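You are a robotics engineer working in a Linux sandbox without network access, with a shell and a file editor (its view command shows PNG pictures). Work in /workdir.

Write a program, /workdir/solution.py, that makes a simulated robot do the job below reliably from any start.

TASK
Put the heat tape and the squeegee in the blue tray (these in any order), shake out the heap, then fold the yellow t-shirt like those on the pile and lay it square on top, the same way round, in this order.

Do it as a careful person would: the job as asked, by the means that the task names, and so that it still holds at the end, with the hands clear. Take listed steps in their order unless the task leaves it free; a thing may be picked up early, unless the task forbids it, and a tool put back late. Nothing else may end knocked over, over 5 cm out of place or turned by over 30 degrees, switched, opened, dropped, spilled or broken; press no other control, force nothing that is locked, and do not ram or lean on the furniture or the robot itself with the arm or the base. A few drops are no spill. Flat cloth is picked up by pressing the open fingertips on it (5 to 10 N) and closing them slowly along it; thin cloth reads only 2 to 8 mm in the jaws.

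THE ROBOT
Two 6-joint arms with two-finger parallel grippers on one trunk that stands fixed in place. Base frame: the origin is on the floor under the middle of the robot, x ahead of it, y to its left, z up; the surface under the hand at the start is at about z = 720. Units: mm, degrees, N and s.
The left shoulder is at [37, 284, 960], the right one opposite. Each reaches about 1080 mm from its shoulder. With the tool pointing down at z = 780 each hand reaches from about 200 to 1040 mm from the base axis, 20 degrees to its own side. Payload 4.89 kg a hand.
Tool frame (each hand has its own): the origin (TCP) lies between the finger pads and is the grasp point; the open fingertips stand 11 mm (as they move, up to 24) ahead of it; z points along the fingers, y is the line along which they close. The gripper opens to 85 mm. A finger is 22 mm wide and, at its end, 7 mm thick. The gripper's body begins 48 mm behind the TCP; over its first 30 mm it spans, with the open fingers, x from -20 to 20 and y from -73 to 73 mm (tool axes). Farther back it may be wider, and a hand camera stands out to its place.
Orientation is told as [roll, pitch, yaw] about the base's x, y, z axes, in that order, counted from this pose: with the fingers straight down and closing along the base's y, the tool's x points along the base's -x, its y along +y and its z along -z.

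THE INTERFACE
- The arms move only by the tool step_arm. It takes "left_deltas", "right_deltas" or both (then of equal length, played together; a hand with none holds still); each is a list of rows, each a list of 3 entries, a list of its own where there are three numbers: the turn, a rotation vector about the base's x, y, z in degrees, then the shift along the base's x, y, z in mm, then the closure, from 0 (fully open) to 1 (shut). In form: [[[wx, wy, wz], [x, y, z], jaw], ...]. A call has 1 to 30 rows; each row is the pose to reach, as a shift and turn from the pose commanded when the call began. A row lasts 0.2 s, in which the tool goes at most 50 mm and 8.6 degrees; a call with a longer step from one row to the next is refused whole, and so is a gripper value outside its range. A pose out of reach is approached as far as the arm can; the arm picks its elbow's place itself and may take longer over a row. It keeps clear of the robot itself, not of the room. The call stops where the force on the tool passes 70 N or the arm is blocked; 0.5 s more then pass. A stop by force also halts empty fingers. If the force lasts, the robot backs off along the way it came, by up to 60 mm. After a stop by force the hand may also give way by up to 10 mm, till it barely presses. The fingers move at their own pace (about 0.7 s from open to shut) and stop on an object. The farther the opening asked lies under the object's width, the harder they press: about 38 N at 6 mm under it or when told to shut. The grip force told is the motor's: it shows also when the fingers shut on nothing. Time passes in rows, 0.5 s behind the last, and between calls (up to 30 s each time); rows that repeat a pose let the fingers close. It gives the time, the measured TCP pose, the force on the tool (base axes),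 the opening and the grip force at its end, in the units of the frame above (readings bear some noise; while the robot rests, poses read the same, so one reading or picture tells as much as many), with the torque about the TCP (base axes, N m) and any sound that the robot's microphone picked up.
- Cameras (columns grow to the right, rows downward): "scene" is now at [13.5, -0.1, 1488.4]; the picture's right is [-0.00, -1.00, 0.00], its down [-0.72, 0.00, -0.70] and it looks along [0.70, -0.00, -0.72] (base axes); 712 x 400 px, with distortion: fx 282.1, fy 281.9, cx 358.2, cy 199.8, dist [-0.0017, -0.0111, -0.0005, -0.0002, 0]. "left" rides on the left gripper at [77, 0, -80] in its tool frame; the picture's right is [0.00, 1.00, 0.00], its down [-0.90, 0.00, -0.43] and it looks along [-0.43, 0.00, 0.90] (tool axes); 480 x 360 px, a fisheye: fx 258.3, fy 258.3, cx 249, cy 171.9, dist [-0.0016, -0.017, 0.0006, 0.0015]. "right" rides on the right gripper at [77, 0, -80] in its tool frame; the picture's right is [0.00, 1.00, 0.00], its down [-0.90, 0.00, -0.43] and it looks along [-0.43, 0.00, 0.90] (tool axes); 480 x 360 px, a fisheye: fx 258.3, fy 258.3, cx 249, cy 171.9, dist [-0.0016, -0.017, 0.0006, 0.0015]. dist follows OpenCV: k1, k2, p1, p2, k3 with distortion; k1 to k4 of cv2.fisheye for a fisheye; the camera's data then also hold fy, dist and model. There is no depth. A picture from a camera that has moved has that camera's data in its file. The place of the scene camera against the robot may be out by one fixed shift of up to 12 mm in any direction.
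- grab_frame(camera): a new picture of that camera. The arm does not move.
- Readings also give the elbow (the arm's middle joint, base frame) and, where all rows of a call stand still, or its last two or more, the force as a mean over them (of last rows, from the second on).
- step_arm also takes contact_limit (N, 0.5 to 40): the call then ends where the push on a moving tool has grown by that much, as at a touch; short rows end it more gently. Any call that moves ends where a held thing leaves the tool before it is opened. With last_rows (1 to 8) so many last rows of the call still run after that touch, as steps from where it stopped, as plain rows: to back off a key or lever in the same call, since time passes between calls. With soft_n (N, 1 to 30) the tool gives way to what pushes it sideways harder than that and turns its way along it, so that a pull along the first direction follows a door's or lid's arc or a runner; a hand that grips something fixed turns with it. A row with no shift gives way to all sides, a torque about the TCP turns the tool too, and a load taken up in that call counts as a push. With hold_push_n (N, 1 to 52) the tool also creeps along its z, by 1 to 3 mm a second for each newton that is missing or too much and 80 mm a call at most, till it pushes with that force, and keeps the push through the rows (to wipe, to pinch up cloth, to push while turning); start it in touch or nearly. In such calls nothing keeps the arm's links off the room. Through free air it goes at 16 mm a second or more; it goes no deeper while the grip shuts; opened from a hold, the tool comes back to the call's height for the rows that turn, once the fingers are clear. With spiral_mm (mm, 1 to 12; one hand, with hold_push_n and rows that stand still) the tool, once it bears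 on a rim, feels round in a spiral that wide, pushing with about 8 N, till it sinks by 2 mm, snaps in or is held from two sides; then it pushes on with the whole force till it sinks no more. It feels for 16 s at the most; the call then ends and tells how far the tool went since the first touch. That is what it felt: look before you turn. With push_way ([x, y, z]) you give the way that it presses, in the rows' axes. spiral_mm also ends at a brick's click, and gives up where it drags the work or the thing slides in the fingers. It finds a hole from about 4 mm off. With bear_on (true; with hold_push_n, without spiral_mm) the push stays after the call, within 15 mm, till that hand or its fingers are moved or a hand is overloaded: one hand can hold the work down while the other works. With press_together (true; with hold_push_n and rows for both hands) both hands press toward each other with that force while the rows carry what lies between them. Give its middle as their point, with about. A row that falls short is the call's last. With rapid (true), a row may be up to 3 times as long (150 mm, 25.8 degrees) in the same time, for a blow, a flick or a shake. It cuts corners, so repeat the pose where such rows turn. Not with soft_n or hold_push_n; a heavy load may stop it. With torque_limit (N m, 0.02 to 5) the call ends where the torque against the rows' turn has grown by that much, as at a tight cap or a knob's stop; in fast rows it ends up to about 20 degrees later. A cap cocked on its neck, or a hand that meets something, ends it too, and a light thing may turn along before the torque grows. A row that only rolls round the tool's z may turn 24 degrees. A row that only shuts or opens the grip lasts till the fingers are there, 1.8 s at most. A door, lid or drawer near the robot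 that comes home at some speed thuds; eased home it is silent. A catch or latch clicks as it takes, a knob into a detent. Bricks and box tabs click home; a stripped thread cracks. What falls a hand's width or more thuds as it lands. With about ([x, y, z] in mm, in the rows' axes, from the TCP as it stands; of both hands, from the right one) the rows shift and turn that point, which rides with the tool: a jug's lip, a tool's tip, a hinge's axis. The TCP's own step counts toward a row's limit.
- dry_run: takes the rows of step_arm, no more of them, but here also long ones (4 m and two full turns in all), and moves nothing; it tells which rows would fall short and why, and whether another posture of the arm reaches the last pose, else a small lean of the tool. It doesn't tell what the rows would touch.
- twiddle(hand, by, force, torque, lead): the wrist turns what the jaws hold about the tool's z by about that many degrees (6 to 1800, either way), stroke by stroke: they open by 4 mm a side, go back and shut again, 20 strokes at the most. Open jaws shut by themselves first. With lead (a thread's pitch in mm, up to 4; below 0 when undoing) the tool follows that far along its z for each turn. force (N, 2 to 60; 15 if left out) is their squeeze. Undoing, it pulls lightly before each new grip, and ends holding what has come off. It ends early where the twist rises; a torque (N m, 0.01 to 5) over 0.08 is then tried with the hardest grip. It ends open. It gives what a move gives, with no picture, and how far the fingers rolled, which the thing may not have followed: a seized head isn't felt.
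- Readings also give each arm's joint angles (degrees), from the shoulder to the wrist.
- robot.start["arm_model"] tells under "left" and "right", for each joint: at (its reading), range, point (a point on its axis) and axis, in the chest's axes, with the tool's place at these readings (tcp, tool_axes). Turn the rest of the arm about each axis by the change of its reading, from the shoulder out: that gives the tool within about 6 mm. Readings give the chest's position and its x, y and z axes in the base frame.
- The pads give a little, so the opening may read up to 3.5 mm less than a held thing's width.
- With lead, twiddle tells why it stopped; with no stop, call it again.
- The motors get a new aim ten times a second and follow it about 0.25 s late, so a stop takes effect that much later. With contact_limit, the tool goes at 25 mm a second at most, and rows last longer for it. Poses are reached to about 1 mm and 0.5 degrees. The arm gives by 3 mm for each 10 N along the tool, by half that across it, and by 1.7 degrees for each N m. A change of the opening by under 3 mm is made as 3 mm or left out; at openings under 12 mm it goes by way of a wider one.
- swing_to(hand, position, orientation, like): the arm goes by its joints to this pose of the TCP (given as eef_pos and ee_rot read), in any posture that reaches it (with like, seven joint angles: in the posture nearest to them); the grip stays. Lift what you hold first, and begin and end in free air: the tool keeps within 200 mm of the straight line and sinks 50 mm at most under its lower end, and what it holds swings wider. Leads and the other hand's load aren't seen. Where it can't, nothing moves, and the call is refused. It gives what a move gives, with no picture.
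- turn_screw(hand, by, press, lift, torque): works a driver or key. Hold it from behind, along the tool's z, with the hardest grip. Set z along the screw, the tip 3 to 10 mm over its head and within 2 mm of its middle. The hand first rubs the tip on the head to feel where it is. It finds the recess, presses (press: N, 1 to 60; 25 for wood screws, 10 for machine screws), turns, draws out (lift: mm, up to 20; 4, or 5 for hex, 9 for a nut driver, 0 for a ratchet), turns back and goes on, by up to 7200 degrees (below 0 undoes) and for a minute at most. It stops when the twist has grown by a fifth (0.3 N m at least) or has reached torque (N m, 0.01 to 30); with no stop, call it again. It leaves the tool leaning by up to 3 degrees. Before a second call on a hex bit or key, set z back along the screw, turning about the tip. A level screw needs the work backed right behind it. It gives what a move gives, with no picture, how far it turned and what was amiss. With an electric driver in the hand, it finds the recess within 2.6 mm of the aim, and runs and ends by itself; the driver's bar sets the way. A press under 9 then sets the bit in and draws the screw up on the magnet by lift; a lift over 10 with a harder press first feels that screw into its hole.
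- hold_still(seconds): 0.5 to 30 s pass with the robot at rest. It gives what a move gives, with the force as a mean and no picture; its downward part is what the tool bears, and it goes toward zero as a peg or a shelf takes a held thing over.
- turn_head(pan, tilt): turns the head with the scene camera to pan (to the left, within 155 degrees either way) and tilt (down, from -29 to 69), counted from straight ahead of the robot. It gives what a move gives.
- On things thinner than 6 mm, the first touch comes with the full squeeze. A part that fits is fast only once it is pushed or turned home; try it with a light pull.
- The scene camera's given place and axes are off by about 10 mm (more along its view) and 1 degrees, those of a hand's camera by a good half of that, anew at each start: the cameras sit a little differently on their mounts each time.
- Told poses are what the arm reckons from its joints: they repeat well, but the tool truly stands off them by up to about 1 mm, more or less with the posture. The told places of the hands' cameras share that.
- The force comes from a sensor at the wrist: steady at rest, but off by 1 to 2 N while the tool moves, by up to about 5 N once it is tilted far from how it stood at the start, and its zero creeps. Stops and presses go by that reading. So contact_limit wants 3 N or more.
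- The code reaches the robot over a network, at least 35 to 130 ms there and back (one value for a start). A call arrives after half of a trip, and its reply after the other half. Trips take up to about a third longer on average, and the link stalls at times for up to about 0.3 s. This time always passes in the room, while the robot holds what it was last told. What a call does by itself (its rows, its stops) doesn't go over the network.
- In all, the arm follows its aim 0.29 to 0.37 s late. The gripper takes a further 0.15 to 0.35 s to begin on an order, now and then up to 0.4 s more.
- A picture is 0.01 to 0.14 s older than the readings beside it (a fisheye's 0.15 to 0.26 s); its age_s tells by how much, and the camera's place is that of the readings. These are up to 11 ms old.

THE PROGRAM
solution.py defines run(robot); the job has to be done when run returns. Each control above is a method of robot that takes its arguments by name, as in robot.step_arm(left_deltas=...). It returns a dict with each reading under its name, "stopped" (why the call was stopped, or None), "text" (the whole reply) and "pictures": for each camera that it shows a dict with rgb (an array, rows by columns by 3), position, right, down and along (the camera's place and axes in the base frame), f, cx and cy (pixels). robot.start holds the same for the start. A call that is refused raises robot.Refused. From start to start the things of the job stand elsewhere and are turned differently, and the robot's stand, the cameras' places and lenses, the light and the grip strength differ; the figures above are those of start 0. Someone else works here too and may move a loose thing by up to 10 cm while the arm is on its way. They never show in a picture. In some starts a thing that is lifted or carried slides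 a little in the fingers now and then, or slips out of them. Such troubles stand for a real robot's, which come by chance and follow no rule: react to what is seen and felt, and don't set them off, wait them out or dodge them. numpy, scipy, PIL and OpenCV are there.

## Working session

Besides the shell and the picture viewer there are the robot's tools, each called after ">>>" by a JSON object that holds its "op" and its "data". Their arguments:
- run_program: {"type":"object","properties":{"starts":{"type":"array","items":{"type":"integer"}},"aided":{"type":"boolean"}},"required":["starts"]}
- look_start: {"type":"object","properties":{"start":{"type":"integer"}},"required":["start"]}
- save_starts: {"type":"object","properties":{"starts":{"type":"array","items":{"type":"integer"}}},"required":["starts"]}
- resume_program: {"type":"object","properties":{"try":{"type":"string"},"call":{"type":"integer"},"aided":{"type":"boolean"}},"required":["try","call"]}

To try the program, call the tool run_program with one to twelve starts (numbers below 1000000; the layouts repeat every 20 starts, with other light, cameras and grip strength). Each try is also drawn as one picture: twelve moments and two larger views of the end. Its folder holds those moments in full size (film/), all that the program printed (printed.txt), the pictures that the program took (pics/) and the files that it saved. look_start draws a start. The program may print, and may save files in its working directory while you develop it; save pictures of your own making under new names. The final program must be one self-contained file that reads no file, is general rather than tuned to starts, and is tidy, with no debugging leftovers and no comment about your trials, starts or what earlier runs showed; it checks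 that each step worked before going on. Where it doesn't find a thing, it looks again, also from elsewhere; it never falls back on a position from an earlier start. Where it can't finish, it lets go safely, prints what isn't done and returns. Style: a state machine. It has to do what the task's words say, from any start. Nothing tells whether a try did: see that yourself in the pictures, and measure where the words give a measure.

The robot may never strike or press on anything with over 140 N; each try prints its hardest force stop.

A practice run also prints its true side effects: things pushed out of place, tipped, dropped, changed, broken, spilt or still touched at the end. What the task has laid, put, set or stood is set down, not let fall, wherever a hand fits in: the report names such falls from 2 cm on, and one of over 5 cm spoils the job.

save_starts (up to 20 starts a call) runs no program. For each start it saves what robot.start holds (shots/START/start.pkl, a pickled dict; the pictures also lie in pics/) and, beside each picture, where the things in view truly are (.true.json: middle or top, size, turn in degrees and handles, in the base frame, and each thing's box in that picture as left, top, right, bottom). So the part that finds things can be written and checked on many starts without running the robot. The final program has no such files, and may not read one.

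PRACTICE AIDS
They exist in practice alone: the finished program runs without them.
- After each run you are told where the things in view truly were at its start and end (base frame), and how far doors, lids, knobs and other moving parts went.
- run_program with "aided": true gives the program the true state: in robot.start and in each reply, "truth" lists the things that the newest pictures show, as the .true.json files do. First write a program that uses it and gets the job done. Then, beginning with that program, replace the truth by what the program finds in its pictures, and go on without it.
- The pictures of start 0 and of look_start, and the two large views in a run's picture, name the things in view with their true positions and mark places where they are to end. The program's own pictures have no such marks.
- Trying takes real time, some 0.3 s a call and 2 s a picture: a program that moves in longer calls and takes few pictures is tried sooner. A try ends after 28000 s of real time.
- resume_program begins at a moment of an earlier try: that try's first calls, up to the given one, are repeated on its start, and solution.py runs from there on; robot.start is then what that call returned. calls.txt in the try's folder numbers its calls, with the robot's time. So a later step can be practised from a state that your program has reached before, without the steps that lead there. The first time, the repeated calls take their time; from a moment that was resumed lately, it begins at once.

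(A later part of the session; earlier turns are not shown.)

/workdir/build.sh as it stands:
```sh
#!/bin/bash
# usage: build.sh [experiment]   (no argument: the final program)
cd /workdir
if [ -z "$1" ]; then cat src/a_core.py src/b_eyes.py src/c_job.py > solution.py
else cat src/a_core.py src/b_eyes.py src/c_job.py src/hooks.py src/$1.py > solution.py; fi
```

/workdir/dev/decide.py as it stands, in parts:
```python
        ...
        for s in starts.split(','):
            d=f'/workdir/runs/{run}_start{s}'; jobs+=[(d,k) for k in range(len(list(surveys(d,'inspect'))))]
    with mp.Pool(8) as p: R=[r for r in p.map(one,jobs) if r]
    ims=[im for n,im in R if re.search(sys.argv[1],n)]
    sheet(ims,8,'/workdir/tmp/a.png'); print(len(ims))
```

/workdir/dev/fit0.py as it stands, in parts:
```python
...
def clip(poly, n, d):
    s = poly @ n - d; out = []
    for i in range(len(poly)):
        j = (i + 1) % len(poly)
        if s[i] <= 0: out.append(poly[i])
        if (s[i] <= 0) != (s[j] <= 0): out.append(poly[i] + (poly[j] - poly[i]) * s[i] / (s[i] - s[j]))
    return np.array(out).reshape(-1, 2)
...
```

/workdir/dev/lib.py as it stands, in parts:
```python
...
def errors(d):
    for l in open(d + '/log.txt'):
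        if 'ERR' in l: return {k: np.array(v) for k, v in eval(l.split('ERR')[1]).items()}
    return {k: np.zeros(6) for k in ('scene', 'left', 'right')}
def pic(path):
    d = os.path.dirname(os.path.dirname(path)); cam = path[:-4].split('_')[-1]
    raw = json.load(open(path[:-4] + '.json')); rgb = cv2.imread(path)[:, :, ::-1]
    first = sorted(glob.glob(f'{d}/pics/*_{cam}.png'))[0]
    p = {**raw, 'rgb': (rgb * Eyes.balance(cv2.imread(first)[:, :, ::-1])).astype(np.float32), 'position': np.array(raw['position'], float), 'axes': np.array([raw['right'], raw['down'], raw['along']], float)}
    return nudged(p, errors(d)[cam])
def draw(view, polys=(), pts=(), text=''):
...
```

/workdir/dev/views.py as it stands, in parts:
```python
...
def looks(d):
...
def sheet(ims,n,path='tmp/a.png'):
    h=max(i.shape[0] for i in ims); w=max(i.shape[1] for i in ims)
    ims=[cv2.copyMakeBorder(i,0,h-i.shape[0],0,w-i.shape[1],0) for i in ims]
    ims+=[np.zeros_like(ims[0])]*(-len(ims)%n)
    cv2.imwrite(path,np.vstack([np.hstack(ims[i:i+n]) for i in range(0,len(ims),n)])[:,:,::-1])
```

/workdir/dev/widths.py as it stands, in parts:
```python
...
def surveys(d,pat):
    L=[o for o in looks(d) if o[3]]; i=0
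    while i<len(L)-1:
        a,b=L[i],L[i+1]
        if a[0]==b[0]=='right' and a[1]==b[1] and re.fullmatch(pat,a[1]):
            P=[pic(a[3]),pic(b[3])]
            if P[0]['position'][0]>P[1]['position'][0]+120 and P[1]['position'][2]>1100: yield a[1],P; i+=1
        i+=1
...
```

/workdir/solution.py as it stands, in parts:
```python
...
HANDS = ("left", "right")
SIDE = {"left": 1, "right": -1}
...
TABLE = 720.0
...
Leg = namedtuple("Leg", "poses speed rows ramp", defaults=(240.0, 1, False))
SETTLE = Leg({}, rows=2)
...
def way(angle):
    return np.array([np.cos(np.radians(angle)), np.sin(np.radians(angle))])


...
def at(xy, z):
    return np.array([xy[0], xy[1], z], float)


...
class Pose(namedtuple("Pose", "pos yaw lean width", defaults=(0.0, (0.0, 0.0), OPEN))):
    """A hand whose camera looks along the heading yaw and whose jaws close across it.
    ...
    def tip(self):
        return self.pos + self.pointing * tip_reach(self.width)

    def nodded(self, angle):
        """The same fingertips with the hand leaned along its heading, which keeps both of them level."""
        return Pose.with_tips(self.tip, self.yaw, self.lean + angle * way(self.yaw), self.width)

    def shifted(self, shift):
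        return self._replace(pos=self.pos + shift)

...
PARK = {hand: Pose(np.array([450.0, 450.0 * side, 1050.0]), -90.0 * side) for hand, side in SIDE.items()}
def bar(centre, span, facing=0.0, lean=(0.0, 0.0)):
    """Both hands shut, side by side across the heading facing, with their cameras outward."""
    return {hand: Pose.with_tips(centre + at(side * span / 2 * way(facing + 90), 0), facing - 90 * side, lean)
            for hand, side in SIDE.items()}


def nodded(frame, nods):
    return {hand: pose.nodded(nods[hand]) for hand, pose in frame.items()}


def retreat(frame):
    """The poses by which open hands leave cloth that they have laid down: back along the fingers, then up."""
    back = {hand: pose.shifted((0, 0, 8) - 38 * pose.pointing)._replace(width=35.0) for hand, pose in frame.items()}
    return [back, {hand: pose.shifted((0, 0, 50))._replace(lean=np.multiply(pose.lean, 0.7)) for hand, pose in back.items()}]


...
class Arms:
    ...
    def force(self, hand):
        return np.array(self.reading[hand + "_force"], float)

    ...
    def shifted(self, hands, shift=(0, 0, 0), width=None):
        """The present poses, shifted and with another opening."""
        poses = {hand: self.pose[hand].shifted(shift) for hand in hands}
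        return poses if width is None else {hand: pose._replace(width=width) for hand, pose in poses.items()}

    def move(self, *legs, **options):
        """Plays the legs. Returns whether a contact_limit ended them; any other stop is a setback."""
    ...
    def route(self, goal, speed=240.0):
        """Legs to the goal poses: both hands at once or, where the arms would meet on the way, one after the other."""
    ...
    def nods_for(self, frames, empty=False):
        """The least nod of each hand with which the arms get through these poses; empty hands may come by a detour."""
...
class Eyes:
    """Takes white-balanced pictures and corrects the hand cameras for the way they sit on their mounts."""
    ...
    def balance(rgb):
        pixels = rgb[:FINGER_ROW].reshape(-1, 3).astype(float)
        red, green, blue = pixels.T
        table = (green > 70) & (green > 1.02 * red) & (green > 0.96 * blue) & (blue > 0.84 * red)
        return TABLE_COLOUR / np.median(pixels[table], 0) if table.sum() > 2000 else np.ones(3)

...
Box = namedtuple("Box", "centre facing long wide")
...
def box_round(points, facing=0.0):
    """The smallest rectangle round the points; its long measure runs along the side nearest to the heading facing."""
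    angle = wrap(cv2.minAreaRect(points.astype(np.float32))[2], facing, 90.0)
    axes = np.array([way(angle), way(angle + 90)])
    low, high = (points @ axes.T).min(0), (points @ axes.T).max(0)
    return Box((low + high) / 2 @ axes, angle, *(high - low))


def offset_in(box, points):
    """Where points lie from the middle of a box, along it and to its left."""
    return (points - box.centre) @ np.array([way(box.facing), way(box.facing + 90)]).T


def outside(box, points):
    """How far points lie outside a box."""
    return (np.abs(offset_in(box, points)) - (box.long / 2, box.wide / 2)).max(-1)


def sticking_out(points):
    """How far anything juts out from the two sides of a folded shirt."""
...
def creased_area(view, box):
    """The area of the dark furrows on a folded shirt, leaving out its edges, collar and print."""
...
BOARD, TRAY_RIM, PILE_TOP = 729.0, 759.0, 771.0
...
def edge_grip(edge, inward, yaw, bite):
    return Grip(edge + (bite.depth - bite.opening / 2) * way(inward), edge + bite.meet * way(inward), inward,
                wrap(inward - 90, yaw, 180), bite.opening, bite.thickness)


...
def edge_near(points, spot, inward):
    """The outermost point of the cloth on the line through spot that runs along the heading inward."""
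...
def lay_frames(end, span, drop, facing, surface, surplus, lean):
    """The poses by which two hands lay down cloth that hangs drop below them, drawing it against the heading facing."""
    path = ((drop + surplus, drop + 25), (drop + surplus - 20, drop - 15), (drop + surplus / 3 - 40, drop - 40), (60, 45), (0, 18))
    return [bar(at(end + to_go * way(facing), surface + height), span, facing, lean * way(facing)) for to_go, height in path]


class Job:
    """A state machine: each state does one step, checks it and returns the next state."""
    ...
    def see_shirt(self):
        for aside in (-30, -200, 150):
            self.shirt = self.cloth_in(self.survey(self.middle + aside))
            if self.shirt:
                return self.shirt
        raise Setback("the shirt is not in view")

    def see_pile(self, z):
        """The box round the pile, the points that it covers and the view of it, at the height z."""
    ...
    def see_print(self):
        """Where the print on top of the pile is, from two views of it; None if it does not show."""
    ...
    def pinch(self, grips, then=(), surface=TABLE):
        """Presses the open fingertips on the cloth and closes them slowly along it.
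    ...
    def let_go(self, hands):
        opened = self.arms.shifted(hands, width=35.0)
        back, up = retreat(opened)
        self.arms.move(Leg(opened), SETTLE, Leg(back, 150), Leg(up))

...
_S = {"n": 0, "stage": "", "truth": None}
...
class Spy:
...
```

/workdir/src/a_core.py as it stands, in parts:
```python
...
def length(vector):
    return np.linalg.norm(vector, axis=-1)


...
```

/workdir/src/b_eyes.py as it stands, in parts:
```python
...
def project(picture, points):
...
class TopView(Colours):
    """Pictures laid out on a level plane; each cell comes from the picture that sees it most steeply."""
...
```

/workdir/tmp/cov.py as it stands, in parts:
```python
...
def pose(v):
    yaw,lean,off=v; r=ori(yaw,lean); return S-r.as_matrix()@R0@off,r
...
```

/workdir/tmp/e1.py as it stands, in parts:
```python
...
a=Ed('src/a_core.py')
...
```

View /workdir/runs/019_start220/film.png

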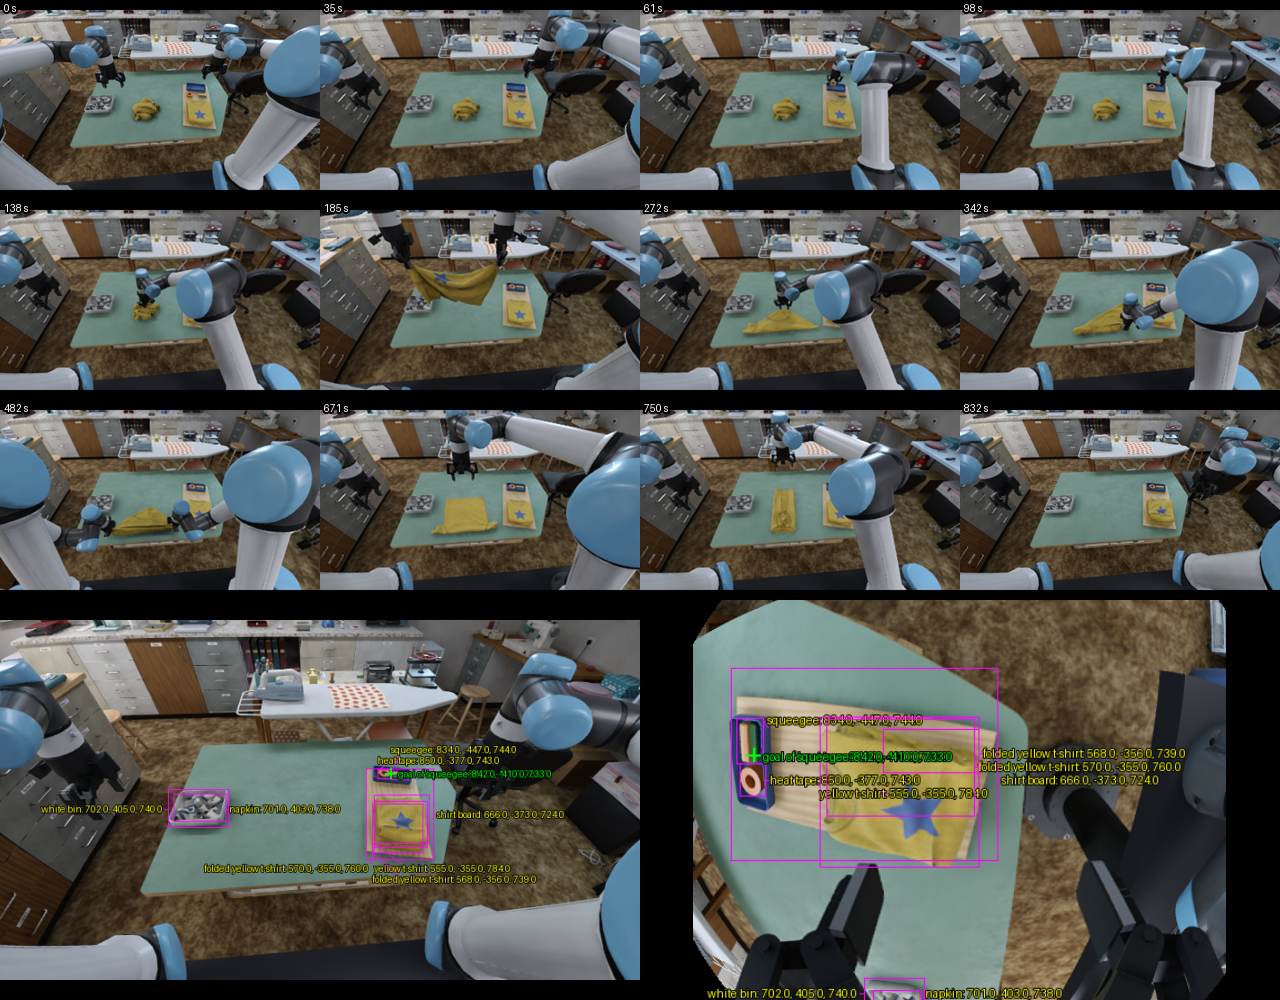

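```bash
cd /workdir/dev; cat > oblique.py <<'E'
from lib import *
ims=[]
for arg in sys.argv[1:]:
    run,starts=arg.split(':')
    for s in starts.split(','):
        d=f'/workdir/runs/{run}_start{s}'; L=[o for o in looks(d) if o[3]]
        c=pic(L[-1][3])['position']+(25,0,0); c[2]=785
        for o in (L[-4],L[-2]):
            p=pic(o[3]); u,v,_=project(p,c); u,v=int(u),int(v); r=int(150*258/length(c-p['position']))
            im=cv2.copyMakeBorder(np.clip(p['rgb'],0,255).astype(np.uint8),200,200,200,200,0)[v+200-r:v+200+r,u+200-r:u+200+r]
            im=cv2.resize(im,(330,330),interpolation=cv2.INTER_CUBIC); cv2.putText(im,s,(2,14),0,0.5,(255,255,255),1); ims.append(im)
sheet(ims,6,'/workdir/tmp/a.png')
E
python3 oblique.py 019:220,214,216,212,219,222; awk '/== stack/{f=1} f' ../runs/019_start220/log.txt | grep '^#' | grep -v look | head -12 | cut -c1-160;  awk '/== stack/{f=1} f' ../runs/019_start212/log.txt | grep '^#' | grep -v look | head -9 | cut -c1-160
```

```text
#367 t=783.8 dt=2.4 rows=7 real=3 r[574, -344, 1105] F[-0.2, 0.2, -0.8] w85.2 
#370 t=788.2 dt=4.4 rows=16 real=7 l[637, 127, 768] F[0.1, 0.3, -0.3] w60.5 r[637, 3, 768] F[-0.4, -1.4, -0.3] w60.5 
#371 t=789.8 dt=1.6 rows=4 real=9 l[637, 127, 746] F[-0.4, -0.1, 3.2] w60.5 r[638, 3, 747] F[-0.1, -2.0, 3.7] w60.8 
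#372 t=791.1 dt=1.3 rows=3 real=13 l[638, 127, 746] F[0.8, -0.2, 5.3] w60.8 r[639, 3, 746] F[0.4, -2.3, 4.9] w60.8 
#373 t=796.4 dt=5.3 rows=10 real=60 l[634, 126, 751] F[-0.7, -0.9, 6.1] w8.4 r[636, 3, 752] F[-2.4, -1.8, 6.5] w7.1 
#374 t=799.2 dt=2.8 rows=10 real=32 l[562, 128, 1006] F[0.2, -0.2, 0.0] w8.1 r[559, 4, 1006] F[0.3, 0.2, -1.0] w6.8 
#379 t=804.8 dt=5.6 rows=22 real=65 l[492, -272, 808] F[2.2, -0.5, 2.7] w7.1 r[469, -394, 809] F[1.5, 1.1, 1.7] w6.8 
#380 t=807.7 dt=2.9 rows=7 real=25 l[472, -263, 898] F[0.6, 0.4, 1.6] w35.3 r[448, -386, 898] F[0.2, 0.1, 0.2] w34.7 
#381 t=810.9 dt=3.2 rows=12 real=5 l[450, 450, 1050] F[0.8, -0.1, 0.2] w84.9 r[729, 64, 1049] F[-0.2, -0.1, 0.0] w85.2 
#383 t=812.8 dt=1.9 rows=5 real=2 r[534, 64, 1096] F[0.2, -0.6, 0.2] w85.2 
#385 t=815.1 dt=2.3 rows=6 real=3 r[552, -244, 1064] F[-0.4, 0.2, -0.1] w85.2 
#387 t=817.0 dt=1.9 rows=5 real=2 r[552, -444, 1064] F[-0.4, -0.2, -0.4] w85.2 
#225 t=404.0 dt=2.2 rows=7 real=3 r[583, -354, 1105] F[0.0, 0.1, -0.1] w85.2 
#228 t=408.2 dt=4.2 rows=16 real=9 l[624, 129, 768] F[1.1, 0.4, 0.6] w60.4 r[627, 4, 768] F[-0.2, 0.9, 0.6] w60.4 
#229 t=409.7 dt=1.5 rows=4 real=12 l[625, 129, 746] F[1.4, 0.5, 4.5] w60.8 r[627, 4, 746] F[-1.0, 0.0, 3.4] w60.4 
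#230 t=410.9 dt=1.2 rows=3 real=12 l[625, 129, 746] F[1.4, 0.3, 4.8] w60.8 r[628, 4, 746] F[-0.7, 0.5, 4.5] w60.8 
#231 t=412.1 dt=1.2 rows=3 real=11 l[626, 129, 746] F[2.1, 0.3, 6.4] w61.6 r[628, 4, 745] F[0.3, 0.8, 6.6] w61.2 
#232 t=416.6 dt=4.5 rows=10 real=71 l[622, 129, 751] F[0.2, -1.6, 6.3] w8.8 r[625, 4, 751] F[-1.1, 0.0, 7.7] w8.4 
#233 t=419.2 dt=2.6 rows=10 real=40 l[551, 129, 1000] F[0.8, -1.0, -0.5] w7.9 r[551, 3, 1000] F[-0.4, 1.0, -0.7] w7.6 
#235 t=424.6 dt=5.4 rows=23 real=75 l[506, -284, 809] F[1.0, -1.4, 0.9] w7.9 r[478, -406, 810] F[0.9, -0.2, 0.3] w7.6 
#236 t=427.2 dt=2.6 rows=7 real=29 l[485, -278, 898] F[1.3, -0.7, 0.0] w34.8 r[456, -401, 898] F[0.6, -1.1, -0.5] w34.8 
```

View /workdir/tmp/a.png

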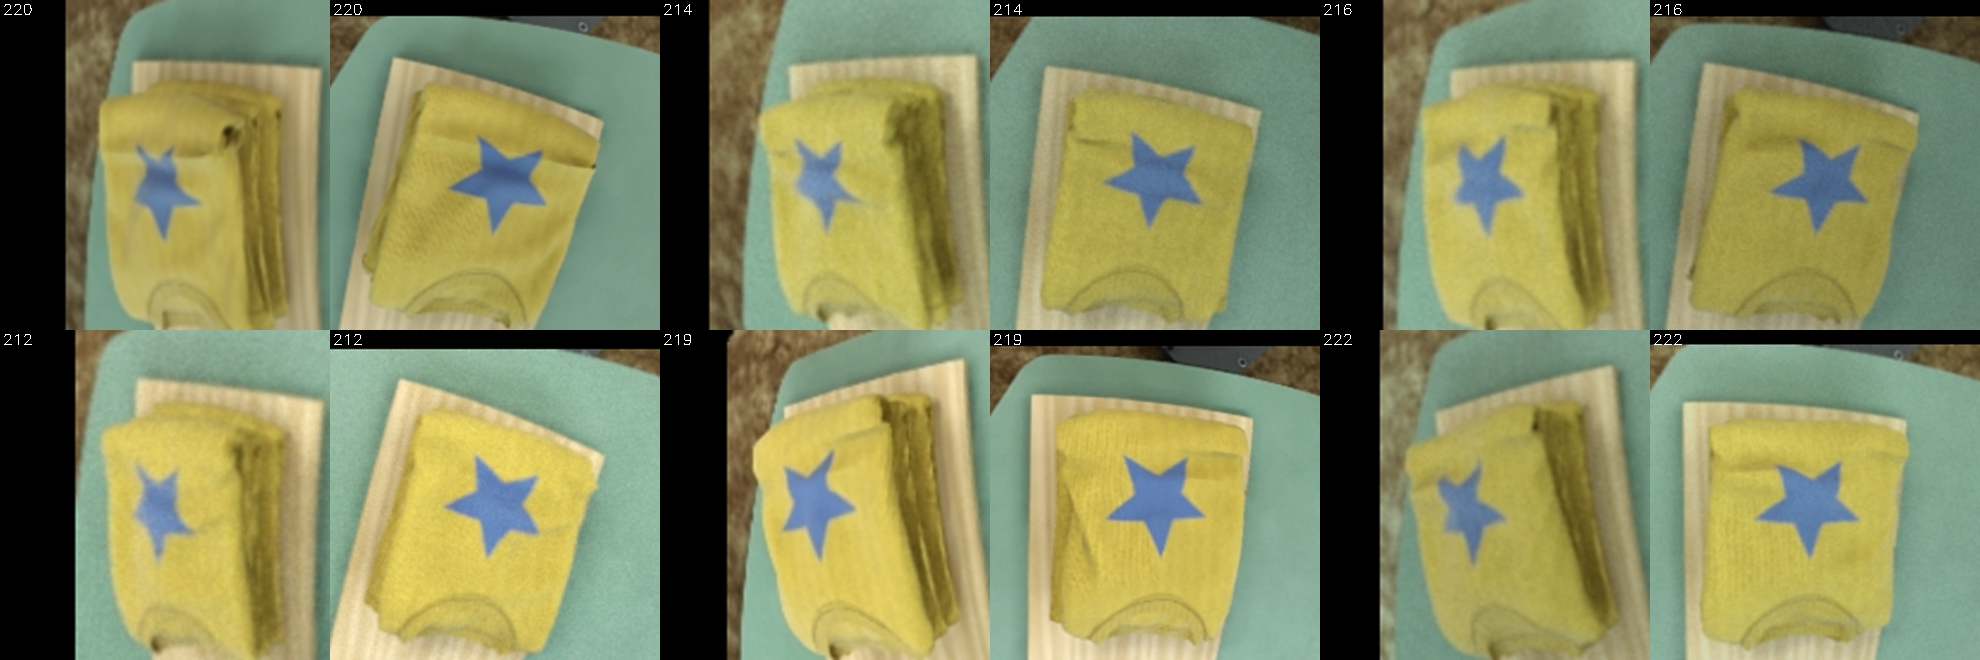

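```bash
cd /workdir; grep -n "   pile\|   print\|== stack\|== check_stack" runs/019_start223/log.txt | cut -c1-140; awk '/== fold_half/{f=1} f{print; n++} n>22{exit}' runs/019_start223/log.txt | cut -c1-120 | grep -v "^#.*rows"; head -3 runs/019_start223/calls.txt; grep -n "" runs/019_start223/calls.txt | sed -n '205,222p' | cut -c1-90; grep ERR runs/019_start223/log.txt | sed 's/.*ERR//'; grep "   map" runs/019_start223/log.txt
```

```text
28:   pile ([563.0, -351.3] 1.2 226.6 184.1) out 0.0 jut 2.7 crease 0.0 ()
237:== stack t=358
240:   pile ([562.7, -351.9] 1.7 226.0 183.1) out -0.1 jut 1.8 crease 0.0 ()
260:== check_stack t=386
269:   print [524.8, -351.4, 799.2] was [517.7, -353.3, 764.6] off [7.1, 1.7]
272:   pile ([559.7, -360.1] 4.0 216.7 194.2) out 10.9 jut 15.3 crease 238.0 ()
512:== stack t=838
515:   pile ([562.6, -352.6] 2.1 227.0 183.9) out 0.8 jut 1.9 crease 0.0 ()
535:== check_stack t=864
544:   print [521.4, -350.5, 798.6] was [517.6, -354.2, 764.6] off [4.0, 3.6]
547:   pile ([559.7, -358.1] 5.2 217.8 194.6) out 7.1 jut 10.2 crease 94.0 ()
== fold_half t=329
   grips ((left [846.5, 106.6] 178.2 -91.8) (right [846.5, -23.4] 178.2 88.2))
   nods fold_half {'left': 0, 'right': 8}
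#191 look right fold_half
#193 look right fold_half
note packet:222x176,j4
== stack t=358
#195 look right stack
   pile ([562.7, -351.9] 1.7 226.0 183.1) out -0.1 jut 1.8 crease 0.0 ()
   grips ((left [630.0, 114.5] 180.0 -90.0) (right [630.0, -10.5] 180.0 90.0))
1 4.1 s step_arm
2 4.2 s grab_frame
3 6.0 s step_arm
205:205 378.0 s dry_run
206:206 378.1 s dry_run
207:207 378.2 s dry_run
208:208 378.2 s dry_run
209:209 378.3 s dry_run
210:210 378.4 s dry_run
211:211 378.5 s dry_run
212:212 378.6 s dry_run
213:213 383.6 s step_arm
214:214 386.1 s step_arm
215:215 389.4 s step_arm
216:216 389.5 s grab_frame
217:217 391.3 s step_arm
218:218 391.4 s grab_frame
219:219 393.5 s step_arm
220:220 393.6 s grab_frame
221:221 395.4 s step_arm
222:222 395.5 s grab_frame
 {'scene': [0.0, 0.0, 0.0, 0.0, 0.0, 0.0], 'right': [-6.798, -0.543, -1.074, -0.103, -0.072, 0.026], 'left': [1.492, -0.449, 0.914, -0.11, 0.218, 0.036]}
   map 42.0 370.0
```

```bash
cd /workdir; sed -n 237,259p runs/019_start223/log.txt | cut -c1-170; grep -h "nods stack" runs/019_*/log.txt | tr '\n' ' '; cd dev; cat folds.py | head -12; cat > packets.py <<'E'
from widths import *
ims=[]
for arg in sys.argv[1:]:
    run,starts=arg.split(':')
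    for s in starts.split(','):
        d=f'/workdir/runs/{run}_start{s}'; S=list(surveys(d,'fold_side|fold_half'))[1:3]
        for t,P in S: ims.append(draw(TopView(P,730,(635 if t=='fold_side' else 560,P[1]['position'][1]+30),(240 if t=='fold_side' else 150,115),1.1),text=s))
sheet(ims,10,'/workdir/tmp/a.png')
E
python3 packets.py 019:223,220,214,216,212
```

```text
== stack t=358
#194 t=360.4 dt=2.4 rows=7 real=3 r[569, -353, 1104] F[-0.1, 0.4, -0.4] w85.1 
#195 look right stack
   pile ([562.7, -351.9] 1.7 226.0 183.1) out -0.1 jut 1.8 crease 0.0 ()
   grips ((left [630.0, 114.5] 180.0 -90.0) (right [630.0, -10.5] 180.0 90.0))
#197 t=365.0 dt=4.6 rows=16 real=5 l[634, 115, 769] F[0.2, 0.0, -0.6] w60.4 r[634, -11, 767] F[-0.3, -0.3, 0.6] w60.1 
#198 t=366.6 dt=1.6 rows=4 real=13 l[635, 115, 746] F[-0.2, 0.1, 2.1] w60.4 r[635, -11, 746] F[-0.1, -0.8, 3.8] w60.7 
#199 t=367.9 dt=1.3 rows=3 real=19 l[636, 115, 745] F[0.9, 0.7, 4.2] w61.1 r[635, -11, 745] F[0.6, -1.2, 5.5] w60.7 
#200 t=374.8 dt=6.9 rows=10 real=126 l[632, 115, 750] F[0.4, -0.8, 2.0] w9.9 r[632, -10, 751] F[-0.6, 0.7, 4.1] w8.2 
#201 t=377.6 dt=2.8 rows=10 real=44 l[557, 115, 1004] F[0.1, -0.4, -1.7] w9.6 r[557, -11, 1004] F[0.0, -0.7, -0.6] w7.9 
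   dry right hand would fall short: row 18 (row 18: the arm would meet the robot's body; short by 31.0 mm and 0.0 deg
   dry right hand would fall short: row 18 (row 18: the arm would meet the robot's body; short by 34.0 mm and 0.0 deg
   dry right hand would fall short: row 18 (row 18: the arm would meet the robot's body; short by 31.0 mm and 0.0 deg
   dry right hand would fall short: row 18 (row 18: the arm would meet the robot's body; short by 18.0 mm and 0.0 deg
   dry right hand would fall short: row 18 (row 18: the arm would meet the robot's body; short by 34.0 mm and 0.0 deg
   dry right hand would fall short: row 18 (row 18: the arm would meet the robot's body; short by 17.0 mm and 0.0 deg
   dry right hand would fall short: row 18 (row 18: the arm would meet the robot's body; short by 31.0 mm and 0.0 deg
   dry right hand would fall short: row 18 (row 18: the arm would meet the robot's body; short by 17.0 mm and 0.0 deg
   dry right hand would fall short: row 18 (row 18: the arm would meet the robot's body; short by 18.0 mm and 0.0 deg
   dry right hand would fall short: row 18 (row 18: the arm would meet the robot's body; short by 34.0 mm and 0.0 deg
   nods stack {'left': 16, 'right': -16}
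#213 t=383.6 dt=6.0 rows=21 real=79 l[474, -285, 809] F[2.6, -1.2, 1.2] w8.9 r[478, -411, 807] F[-0.4, -0.3, 1.9] w7.6 
#214 t=386.1 dt=2.5 rows=7 real=31 l[452, -276, 896] F[0.8, 0.2, -0.7] w34.6 r[455, -402, 895] F[-0.2, -1.3, 0.9] w34.6 
   nods stack {'left': 0, 'right': 8}    nods stack {'left': 16, 'right': -16}    nods stack {'left': 16, 'right': -16}    nods stack {'left': 8, 'right': 0}    nods stack {'left': 0, 'right': 32}    nods stack {'left': 8, 'right': -8}    nods stack {'left': 16, 'right': -16}    nods stack {'left': 16, 'right': -16}    nods stack {'left': 16, 'right': -16} from lib import *
run, starts = sys.argv[1], sys.argv[2].split(',')
pat=sys.argv[3] if len(sys.argv)>3 else 'fold_side|fold_half'; last=int(sys.argv[4]) if len(sys.argv)>4 else 3
ims=[]
for s in starts:
    L=[o for o in looks(f'/workdir/runs/{run}_start{s}') if o[3]]; i=0; mine=[]
    while i<len(L)-1:
        a,b=L[i],L[i+1]
        if a[0]==b[0]=='right' and a[1]==b[1] and re.fullmatch(pat,a[1]):
            P=[pic(a[3]),pic(b[3])]
            if P[0]['position'][0]>P[1]['position'][0]+120 and P[1]['position'][2]>1100:
                y=P[1]['position'][1]+30
```

View /workdir/tmp/a.png

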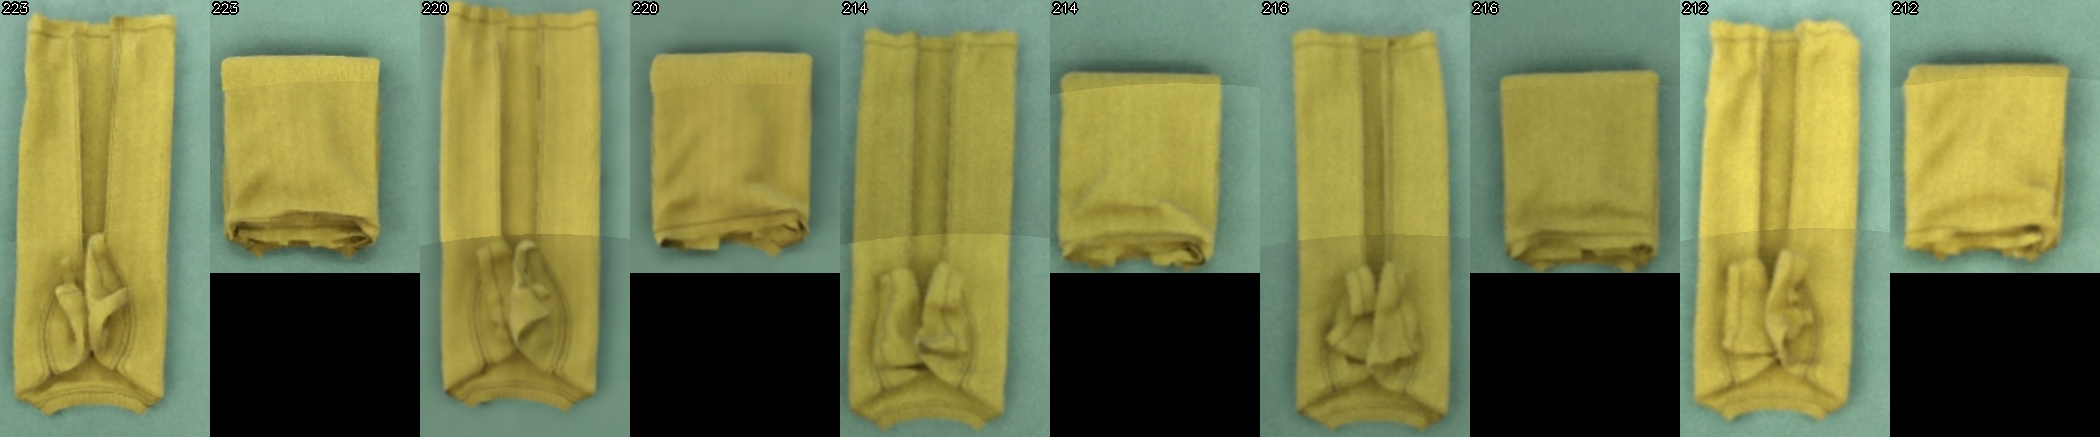

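```bash
cd /workdir; for s in 212 213 214 215 216 217 218 219 220 221 222 223; do echo $s $(awk '/== stack/{f=1} /== take_off/{exit} f&&/nods|note packet/{printf "%s ", $0} f&&/ pile /{p=$0} END{print p}' runs/019_start$s/log.txt | sed -e 's/nods stack//g' -e 's/pile (.*) out/out/'); done; cat src/x4.py
```

```text
212 out 3.4 jut 5.5 crease 0.0 ()
213 {'left': 0, 'right': 8} out 11.0 jut 6.2 crease 0.0 ()
214 out 6.8 jut 11.6 crease 189.0 ()
215 {'left': 16, 'right': -16} out 15.3 jut 9.0 crease 0.0 ()
216 {'left': 16, 'right': -16} out 5.6 jut 9.2 crease 183.0 ()
217 {'left': 8, 'right': 0} out 7.2 jut 5.3 crease 52.0 ()
218 out 10.2 jut 5.0 crease 62.0 ()
219 {'left': 0, 'right': 32} out 1.8 jut 1.7 crease 64.0 ()
220 {'left': 8, 'right': -8} out 10.4 jut 7.6 crease 250.0 ()
221 out 4.2 jut 5.7 crease 9.0 ()
222 {'left': 16, 'right': -16} out 5.9 jut 6.7 crease 15.0 ()
223 {'left': 16, 'right': -16} out 10.9 jut 15.3 crease 238.0 ()
class Enough(Exception): pass
def setup(job, sid, spy):
    k = {"n": sid % 2, "forced": 0, "off": sid in (2, 7)}
    old_frames, old_inspect, old_check = Job.shoulder_frames, Job.inspect, Job.check_stack
    def shoulder_frames(self, end, span, drop):
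        k["n"] += 1; log("note", "AB"[k["n"] % 2])
        if k["n"] % 2 == 0: return old_frames(self, end, span, drop)
        return lay_frames(end - (0, 15), span, drop, 0, TABLE, 90, 35)[:-1] + [bar(at(end + (35, -45), TABLE + 32), span, 0, (35, 0)),
            bar(at(end + (18, 12), TABLE + 22), span, 0, (35, 0)), bar(at(end + (0, -18), TABLE + 18), span - 60, 0, (35, 0))]
    def inspect(self):
        nxt = old_inspect(self); t = self.arms.reading["time_s"]
        if nxt.__name__ in ("take_heap", "shake_by_corner") and t > 420 or k["off"] == "done" or t > 560: raise Enough
        if nxt.__name__ == "fold_side" and not k["forced"] and t < 330 and abs(k["n"] - sid % 2) < 2:
            k["forced"] = 1; return self.lay_by_shoulders
        return nxt
    def check_stack(self):
        nxt = old_check(self); log("note", "GOOD" if not self.to_do else "BAD")
        if nxt is None and k["off"]: nxt = self.take_off
        if nxt and nxt.__name__ == "take_off": k["off"] = "done"
        return nxt
    inspect.__name__ = "inspect"
    Job.shoulder_frames, Job.inspect, Job.check_stack = shoulder_frames, inspect, check_stack
```

```bash
cd /workdir; python3 - <<'E'
import sys,glob; sys.path.insert(0,'dev')
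from lib import *
d='/workdir/runs/019_start223'
g={c:Eyes.balance(cv2.imread(sorted(glob.glob(f'{d}/pics/*_{c}.png'))[0])[:,:,::-1]).round(3).tolist() for c in('left','right','scene')}
open('/workdir/src/x6.py','w').write('''
def resumed(job):
    job.eyes.gain = {k: np.array(v) for k, v in %r.items()}
    job.eyes.error = {k: np.array(v) for k, v in %r.items()}
    job.middle, job.near, job.star = 42.0, 370.0, np.array([517.7, -353.3, 764.6])
    job.pile = Box(np.array([562.7, -351.9]), 1.7, 226.0, 183.1)
    xy = TopView([], 724).xy; job.clear = (xy[..., 1] > -230) & (xy[..., 1] < 300) & (xy[..., 0] > 380)
''' % (g,{k:v.tolist() for k,v in errors(d).items()}) + '''
def measure(job, tag):
    _S["stage"] = "check_stack"; job.arms.move(*job.arms.route({"left": PARK["left"], "right": Pose(job.star + (30, 100, 300))}, 400), SETTLE, rapid=True)
    star = job.see_print(); box, points, view = job.see_pile(PILE_TOP + 14)
    print(tag, "size %.0fx%.0f" % box[2:], "off", offset_in(job.pile, box.centre).round(), "turn %.1f" % (box.facing - job.pile.facing), "out %.0f jut %.0f crease %.0f" % (outside(job.pile, points).max(), sticking_out(points), creased_area(view, box)), "star", star.round(), "t %.0f" % job.arms.reading["time_s"])
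    return box
def stack(self, bite=Job.PACKET_BITE, last=((60, 45), (0, 18)), lean=35, back=10, surplus=40, speed=240, rest=0, span=125):
    box, pile = box_round(self.shirt.points), self.pile
    grips = {}
    for hand, side in SIDE.items():
        spot = box.centre + box.long / 2 * way(box.facing) + side * span / 2 * way(box.facing + 90)
        grips[hand] = edge_grip(edge_near(self.shirt.points, spot, box.facing + 180), box.facing + 180, box.facing - 90 * side, bite)
    drop = box.long - bite.depth
    centre = box.centre + 20 * way(box.facing)
    end = pile.centre - (box.long / 2 - bite.depth + back) * way(pile.facing)
    frames = lay_frames(end, span, drop, pile.facing, PILE_TOP, surplus, lean)[:3] + [bar(at(end + g * way(pile.facing), PILE_TOP + h), span, pile.facing, lean * way(pile.facing)) for g, h in last]
    lifts = [bar(at(centre, z), span, box.facing) for z in (TABLE + drop, PILE_TOP + drop + 35)]
    lifts = self.pinch(grips, lifts)
    self.arms.move(*(Leg(frame, 150) for frame in lifts))
    nods = self.arms.nods_for(frames + retreat(frames[-1])); print("nods", nods)
    first, *others = (nodded(frame, nods) for frame in frames)
    self.arms.move(Leg(first, speed), Leg({}, rows=2 + rest), *(Leg(frame, 180) for frame in others))
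    self.let_go(HANDS)
def iron(job, box, inside=18, stroke=12):
    arms = job.arms; spot = box.centre - (box.long / 2 - inside) * way(box.facing)
    frames = [bar(at(spot, z), 125, box.facing) for z in (880, 815, 775)]
    nods = arms.nods_for(frames, empty=True); a, b, c = (nodded(f, nods) for f in frames)
    arms.move(*arms.route(a), Leg(b), SETTLE); arms.move(Leg(c, 25), contact_limit=3.0); print("iron at", arms.pose["left"].tip[2].round(), arms.force("left"), arms.force("right"))
    arms.move(Leg(arms.shifted(HANDS, at(-stroke * way(box.facing), 0)), 20), SETTLE); arms.move(Leg(arms.shifted(HANDS, (0, 0, 90)), 120))
def run(robot):
    spy = Spy(robot); job = Job(spy); resumed(job)
    try: job.see_shirt(); trial(job)
    except Exception: print(traceback.format_exc()[-400:])
''')
E
cat > trial.sh <<'E'
#!/bin/bash
cd /workdir; ./build.sh x6; printf 'def trial(job):\n    %s\n' "$1" >> solution.py; python3 -m py_compile solution.py
E
chmod +x trial.sh; sed -n 190,194p runs/019_start223/calls.txt; ./trial.sh 'stack(job, last=((60, 55), (0, 34)), lean=25, back=6, speed=150, rest=5); iron(job, measure(job, "laid")); measure(job, "ironed")'
```

```text
190 356.2 s step_arm
191 356.2 s grab_frame
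192 358.0 s step_arm
193 358.1 s grab_frame
194 360.4 s step_arm
```

>>> {"op": "resume_program", "data": {"try": "019_start223", "call": 192}}

```text
start 223: the program ran to its end; ended at 417 s after 33 calls; force stops 0; side effects: none; picture: runs/020_start223/film.png
truly, at the start (base frame, mm): heat tape middle [745.0, -290.0, 739.0], turned -90.0 degrees; tee tray top [845.0, -349.0, 733.0], turned -90.0 degrees; squeegee middle [745.0, -400.0, 740.0], turned -90.0 degrees; yellow t-shirt middle [648.0, 50.0, 748.0], its own corners (two of the hem, then the upper outer ends) [[690.0, 100.0, 722.0], [599.0, 110.0, 722.0], [562.0, 94.0, 721.0], [741.0, 57.0, 721.0]], the middle of its top edge [587.0, -31.0, 722.0], 21% lying open; folded yellow t-shirt middle [568.0, -353.0, 760.0], turned -89.0 degrees; folded yellow t-shirt middle [566.0, -350.0, 739.0], turned -91.0 degrees; shirt board middle [665.0, -350.0, 724.0], turned -90.0 degrees; blue tray middle [845.0, -349.0, 744.0], turned -90.0 degrees; napkin middle [701.0, 403.0, 738.0], its own corners [[625.0, 484.0, 725.0], [630.0, 325.0, 724.0], [775.0, 314.0, 734.0], [774.0, 483.0, 725.0]], 36% lying open; white bin middle [702.0, 405.0, 740.0], turned -90.0 degrees
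truly, at the end (base frame, mm): heat tape middle [846.0, -316.0, 743.0], turned -90.0 degrees; tee tray top [845.0, -349.0, 733.0], turned -90.0 degrees; squeegee middle [846.0, -388.0, 744.0], turned -90.0 degrees; yellow t-shirt middle [548.0, -350.0, 785.0], its own corners (two of the hem, then the upper outer ends) [[640.0, -309.0, 777.0], [653.0, -386.0, 781.0], [559.0, -391.0, 779.0], [550.0, -328.0, 781.0]], the middle of its top edge [661.0, -340.0, 772.0], 26% lying open; folded yellow t-shirt middle [568.0, -353.0, 760.0], turned -89.0 degrees; folded yellow t-shirt middle [566.0, -350.0, 739.0], turned -91.0 degrees; shirt board middle [665.0, -350.0, 724.0], turned -90.0 degrees; napkin middle [701.0, 403.0, 738.0], its own corners [[625.0, 484.0, 725.0], [630.0, 325.0, 724.0], [775.0, 314.0, 734.0], [774.0, 483.0, 725.0]], 36% lying open; white bin middle [702.0, 405.0, 740.0], turned -90.0 degrees
nods {'left': 8, 'right': 0}
laid size 222x182 off [-5.  0.] turn 3.4 out 6 jut 6 crease 14 star [ 525. -352.  801.] t 397
iron at 780.0 [0. 0. 1.] [-0.6 -0.6  2.6]
ironed size 226x181 off [-9.  2.] turn 1.8 out 11 jut 4 crease 0 star [ 519. -353.  798.] t 417
```

```bash
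cd /workdir/dev; cat > trialpics.py <<'E'
from lib import *
import lib
ims=[]; E=errors('/workdir/runs/019_start223'); lib.errors=lambda d: E
for d in sys.argv[1:]:
    d=glob.glob(f'/workdir/runs/{d}_start223')[0]; L=[o for o in looks(d) if o[3] and o[1]=='check_stack']
    if '019' in d: L=L[2:5]
    for i,o in enumerate(L):
        if i%3==0: continue
        p=pic(o[3]); c=np.array([563,-352,785.]); u,v,_=project(p,c); u,v=int(u),int(v); r=int(140*258/length(c-p['position']))
        im=cv2.copyMakeBorder(np.clip(p['rgb'],0,255).astype(np.uint8),200,200,200,200,0)[v+200-r:v+200+r,u+200-r:u+200+r]
        im=cv2.resize(im,(300,300),interpolation=cv2.INTER_CUBIC); cv2.putText(im,d[14:17]+' %d'%(i//3),(2,14),0,0.5,(255,255,255),1); ims.append(im)
sheet(ims,6,'/workdir/tmp/a.png')
E
python3 trialpics.py 019 020
```

```text
(no output)
```

View /workdir/tmp/a.png

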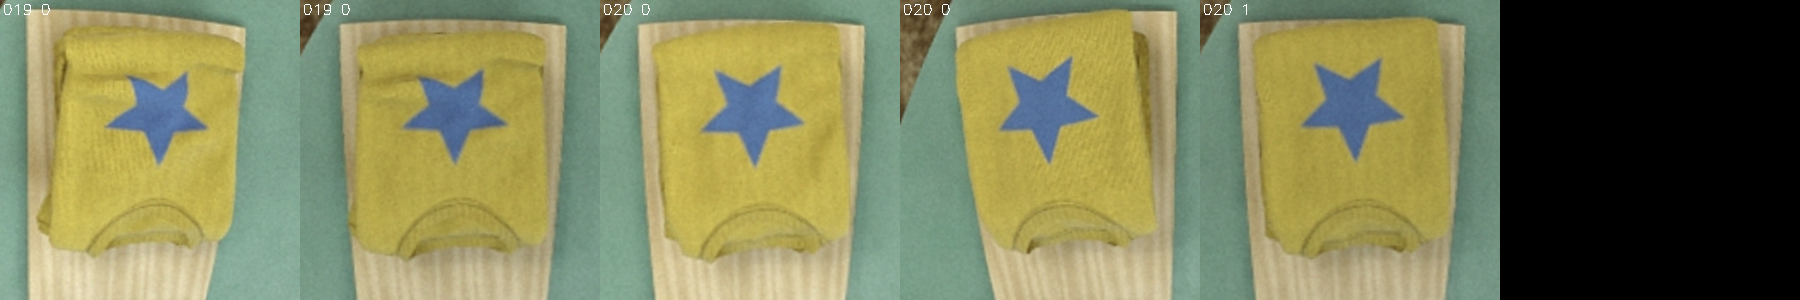

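```bash
cd /workdir; ./trial.sh 'stack(job); iron(job, measure(job, "laid")); measure(job, "ironed")'
```

```text
(no output)
```

>>> {"op": "resume_program", "data": {"try": "019_start223", "call": 192}}

```text
start 223: the program ran to its end; ended at 413 s after 41 calls; force stops 0; side effects: none; picture: runs/021_start223/film.png
truly, at the start (base frame, mm): heat tape middle [745.0, -290.0, 739.0], turned -90.0 degrees; tee tray top [845.0, -349.0, 733.0], turned -90.0 degrees; squeegee middle [745.0, -400.0, 740.0], turned -90.0 degrees; yellow t-shirt middle [648.0, 50.0, 748.0], its own corners (two of the hem, then the upper outer ends) [[690.0, 100.0, 722.0], [599.0, 110.0, 722.0], [562.0, 94.0, 721.0], [741.0, 57.0, 721.0]], the middle of its top edge [587.0, -31.0, 722.0], 21% lying open; folded yellow t-shirt middle [568.0, -353.0, 760.0], turned -89.0 degrees; folded yellow t-shirt middle [566.0, -350.0, 739.0], turned -91.0 degrees; shirt board middle [665.0, -350.0, 724.0], turned -90.0 degrees; blue tray middle [845.0, -349.0, 744.0], turned -90.0 degrees; napkin middle [701.0, 403.0, 738.0], its own corners [[625.0, 484.0, 725.0], [630.0, 325.0, 724.0], [775.0, 314.0, 734.0], [774.0, 483.0, 725.0]], 36% lying open; white bin middle [702.0, 405.0, 740.0], turned -90.0 degrees
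truly, at the end (base frame, mm): heat tape middle [846.0, -316.0, 743.0], turned -90.0 degrees; tee tray top [845.0, -349.0, 733.0], turned -90.0 degrees; squeegee middle [846.0, -388.0, 744.0], turned -90.0 degrees; yellow t-shirt middle [554.0, -355.0, 785.0], its own corners (two of the hem, then the upper outer ends) [[647.0, -316.0, 778.0], [661.0, -420.0, 778.0], [569.0, -405.0, 780.0], [552.0, -331.0, 780.0]], the middle of its top edge [662.0, -342.0, 772.0], 27% lying open; folded yellow t-shirt middle [568.0, -353.0, 760.0], turned -89.0 degrees; folded yellow t-shirt middle [566.0, -350.0, 739.0], turned -91.0 degrees; shirt board middle [665.0, -350.0, 724.0], turned -90.0 degrees; napkin middle [701.0, 403.0, 738.0], its own corners [[625.0, 484.0, 725.0], [630.0, 325.0, 724.0], [775.0, 314.0, 734.0], [774.0, 483.0, 725.0]], 36% lying open; white bin middle [702.0, 405.0, 740.0], turned -90.0 degrees
nods {'left': 16, 'right': -16}
laid size 217x194 off [-3. -6.] turn 1.7 out 10 jut 14 crease 273 star [ 525. -350.  802.] t 394
iron at 780.0 [0.3 0.8 1.5] [-0.2  0.   2.4]
ironed size 222x195 off [-6. -6.] turn 1.7 out 10 jut 16 crease 87 star [ 521. -352.  798.] t 413
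```

```bash
cd /workdir; ./trial.sh 'stack(job, last=((60, 60), (0, 40)), lean=22, back=0, speed=150, rest=5); iron(job, measure(job, "laid"), 18, 8); measure(job, "ironed")'
```

```text
(no output)
```

>>> {"op": "resume_program", "data": {"try": "019_start223", "call": 192}}

```text
start 223: the program ran to its end; ended at 416 s after 33 calls; force stops 0; side effects: none; picture: runs/022_start223/film.png
truly, at the start (base frame, mm): heat tape middle [745.0, -290.0, 739.0], turned -90.0 degrees; tee tray top [845.0, -349.0, 733.0], turned -90.0 degrees; squeegee middle [745.0, -400.0, 740.0], turned -90.0 degrees; yellow t-shirt middle [648.0, 50.0, 748.0], its own corners (two of the hem, then the upper outer ends) [[690.0, 100.0, 722.0], [599.0, 110.0, 722.0], [562.0, 94.0, 721.0], [741.0, 57.0, 721.0]], the middle of its top edge [587.0, -31.0, 722.0], 21% lying open; folded yellow t-shirt middle [568.0, -353.0, 760.0], turned -89.0 degrees; folded yellow t-shirt middle [566.0, -350.0, 739.0], turned -91.0 degrees; shirt board middle [665.0, -350.0, 724.0], turned -90.0 degrees; blue tray middle [845.0, -349.0, 744.0], turned -90.0 degrees; napkin middle [701.0, 403.0, 738.0], its own corners [[625.0, 484.0, 725.0], [630.0, 325.0, 724.0], [775.0, 314.0, 734.0], [774.0, 483.0, 725.0]], 36% lying open; white bin middle [702.0, 405.0, 740.0], turned -90.0 degrees
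truly, at the end (base frame, mm): heat tape middle [846.0, -316.0, 743.0], turned -90.0 degrees; tee tray top [845.0, -349.0, 733.0], turned -90.0 degrees; squeegee middle [846.0, -388.0, 744.0], turned -90.0 degrees; yellow t-shirt middle [552.0, -351.0, 786.0], its own corners (two of the hem, then the upper outer ends) [[645.0, -313.0, 775.0], [648.0, -381.0, 779.0], [560.0, -395.0, 779.0], [553.0, -329.0, 783.0]], the middle of its top edge [665.0, -341.0, 772.0], 26% lying open; folded yellow t-shirt middle [568.0, -353.0, 760.0], turned -89.0 degrees; folded yellow t-shirt middle [566.0, -350.0, 739.0], turned -91.0 degrees; shirt board middle [665.0, -350.0, 724.0], turned -90.0 degrees; napkin middle [701.0, 403.0, 738.0], its own corners [[625.0, 484.0, 725.0], [630.0, 325.0, 724.0], [775.0, 314.0, 734.0], [774.0, 483.0, 725.0]], 36% lying open; white bin middle [702.0, 405.0, 740.0], turned -90.0 degrees
nods {'left': 8, 'right': 0}
laid size 224x180 off [-0. -0.] turn 4.0 out 3 jut 6 crease 11 star [ 531. -353.  803.] t 396
iron at 780.0 [0.5 0.4 1.7] [-0.9 -0.8  2.5]
ironed size 224x180 off [-4.  1.] turn 2.5 out 6 jut 4 crease 0 star [ 525. -354.  799.] t 416
```

```bash
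cd /workdir/dev; python3 trialpics.py 021 022
```

```text
(no output)
```

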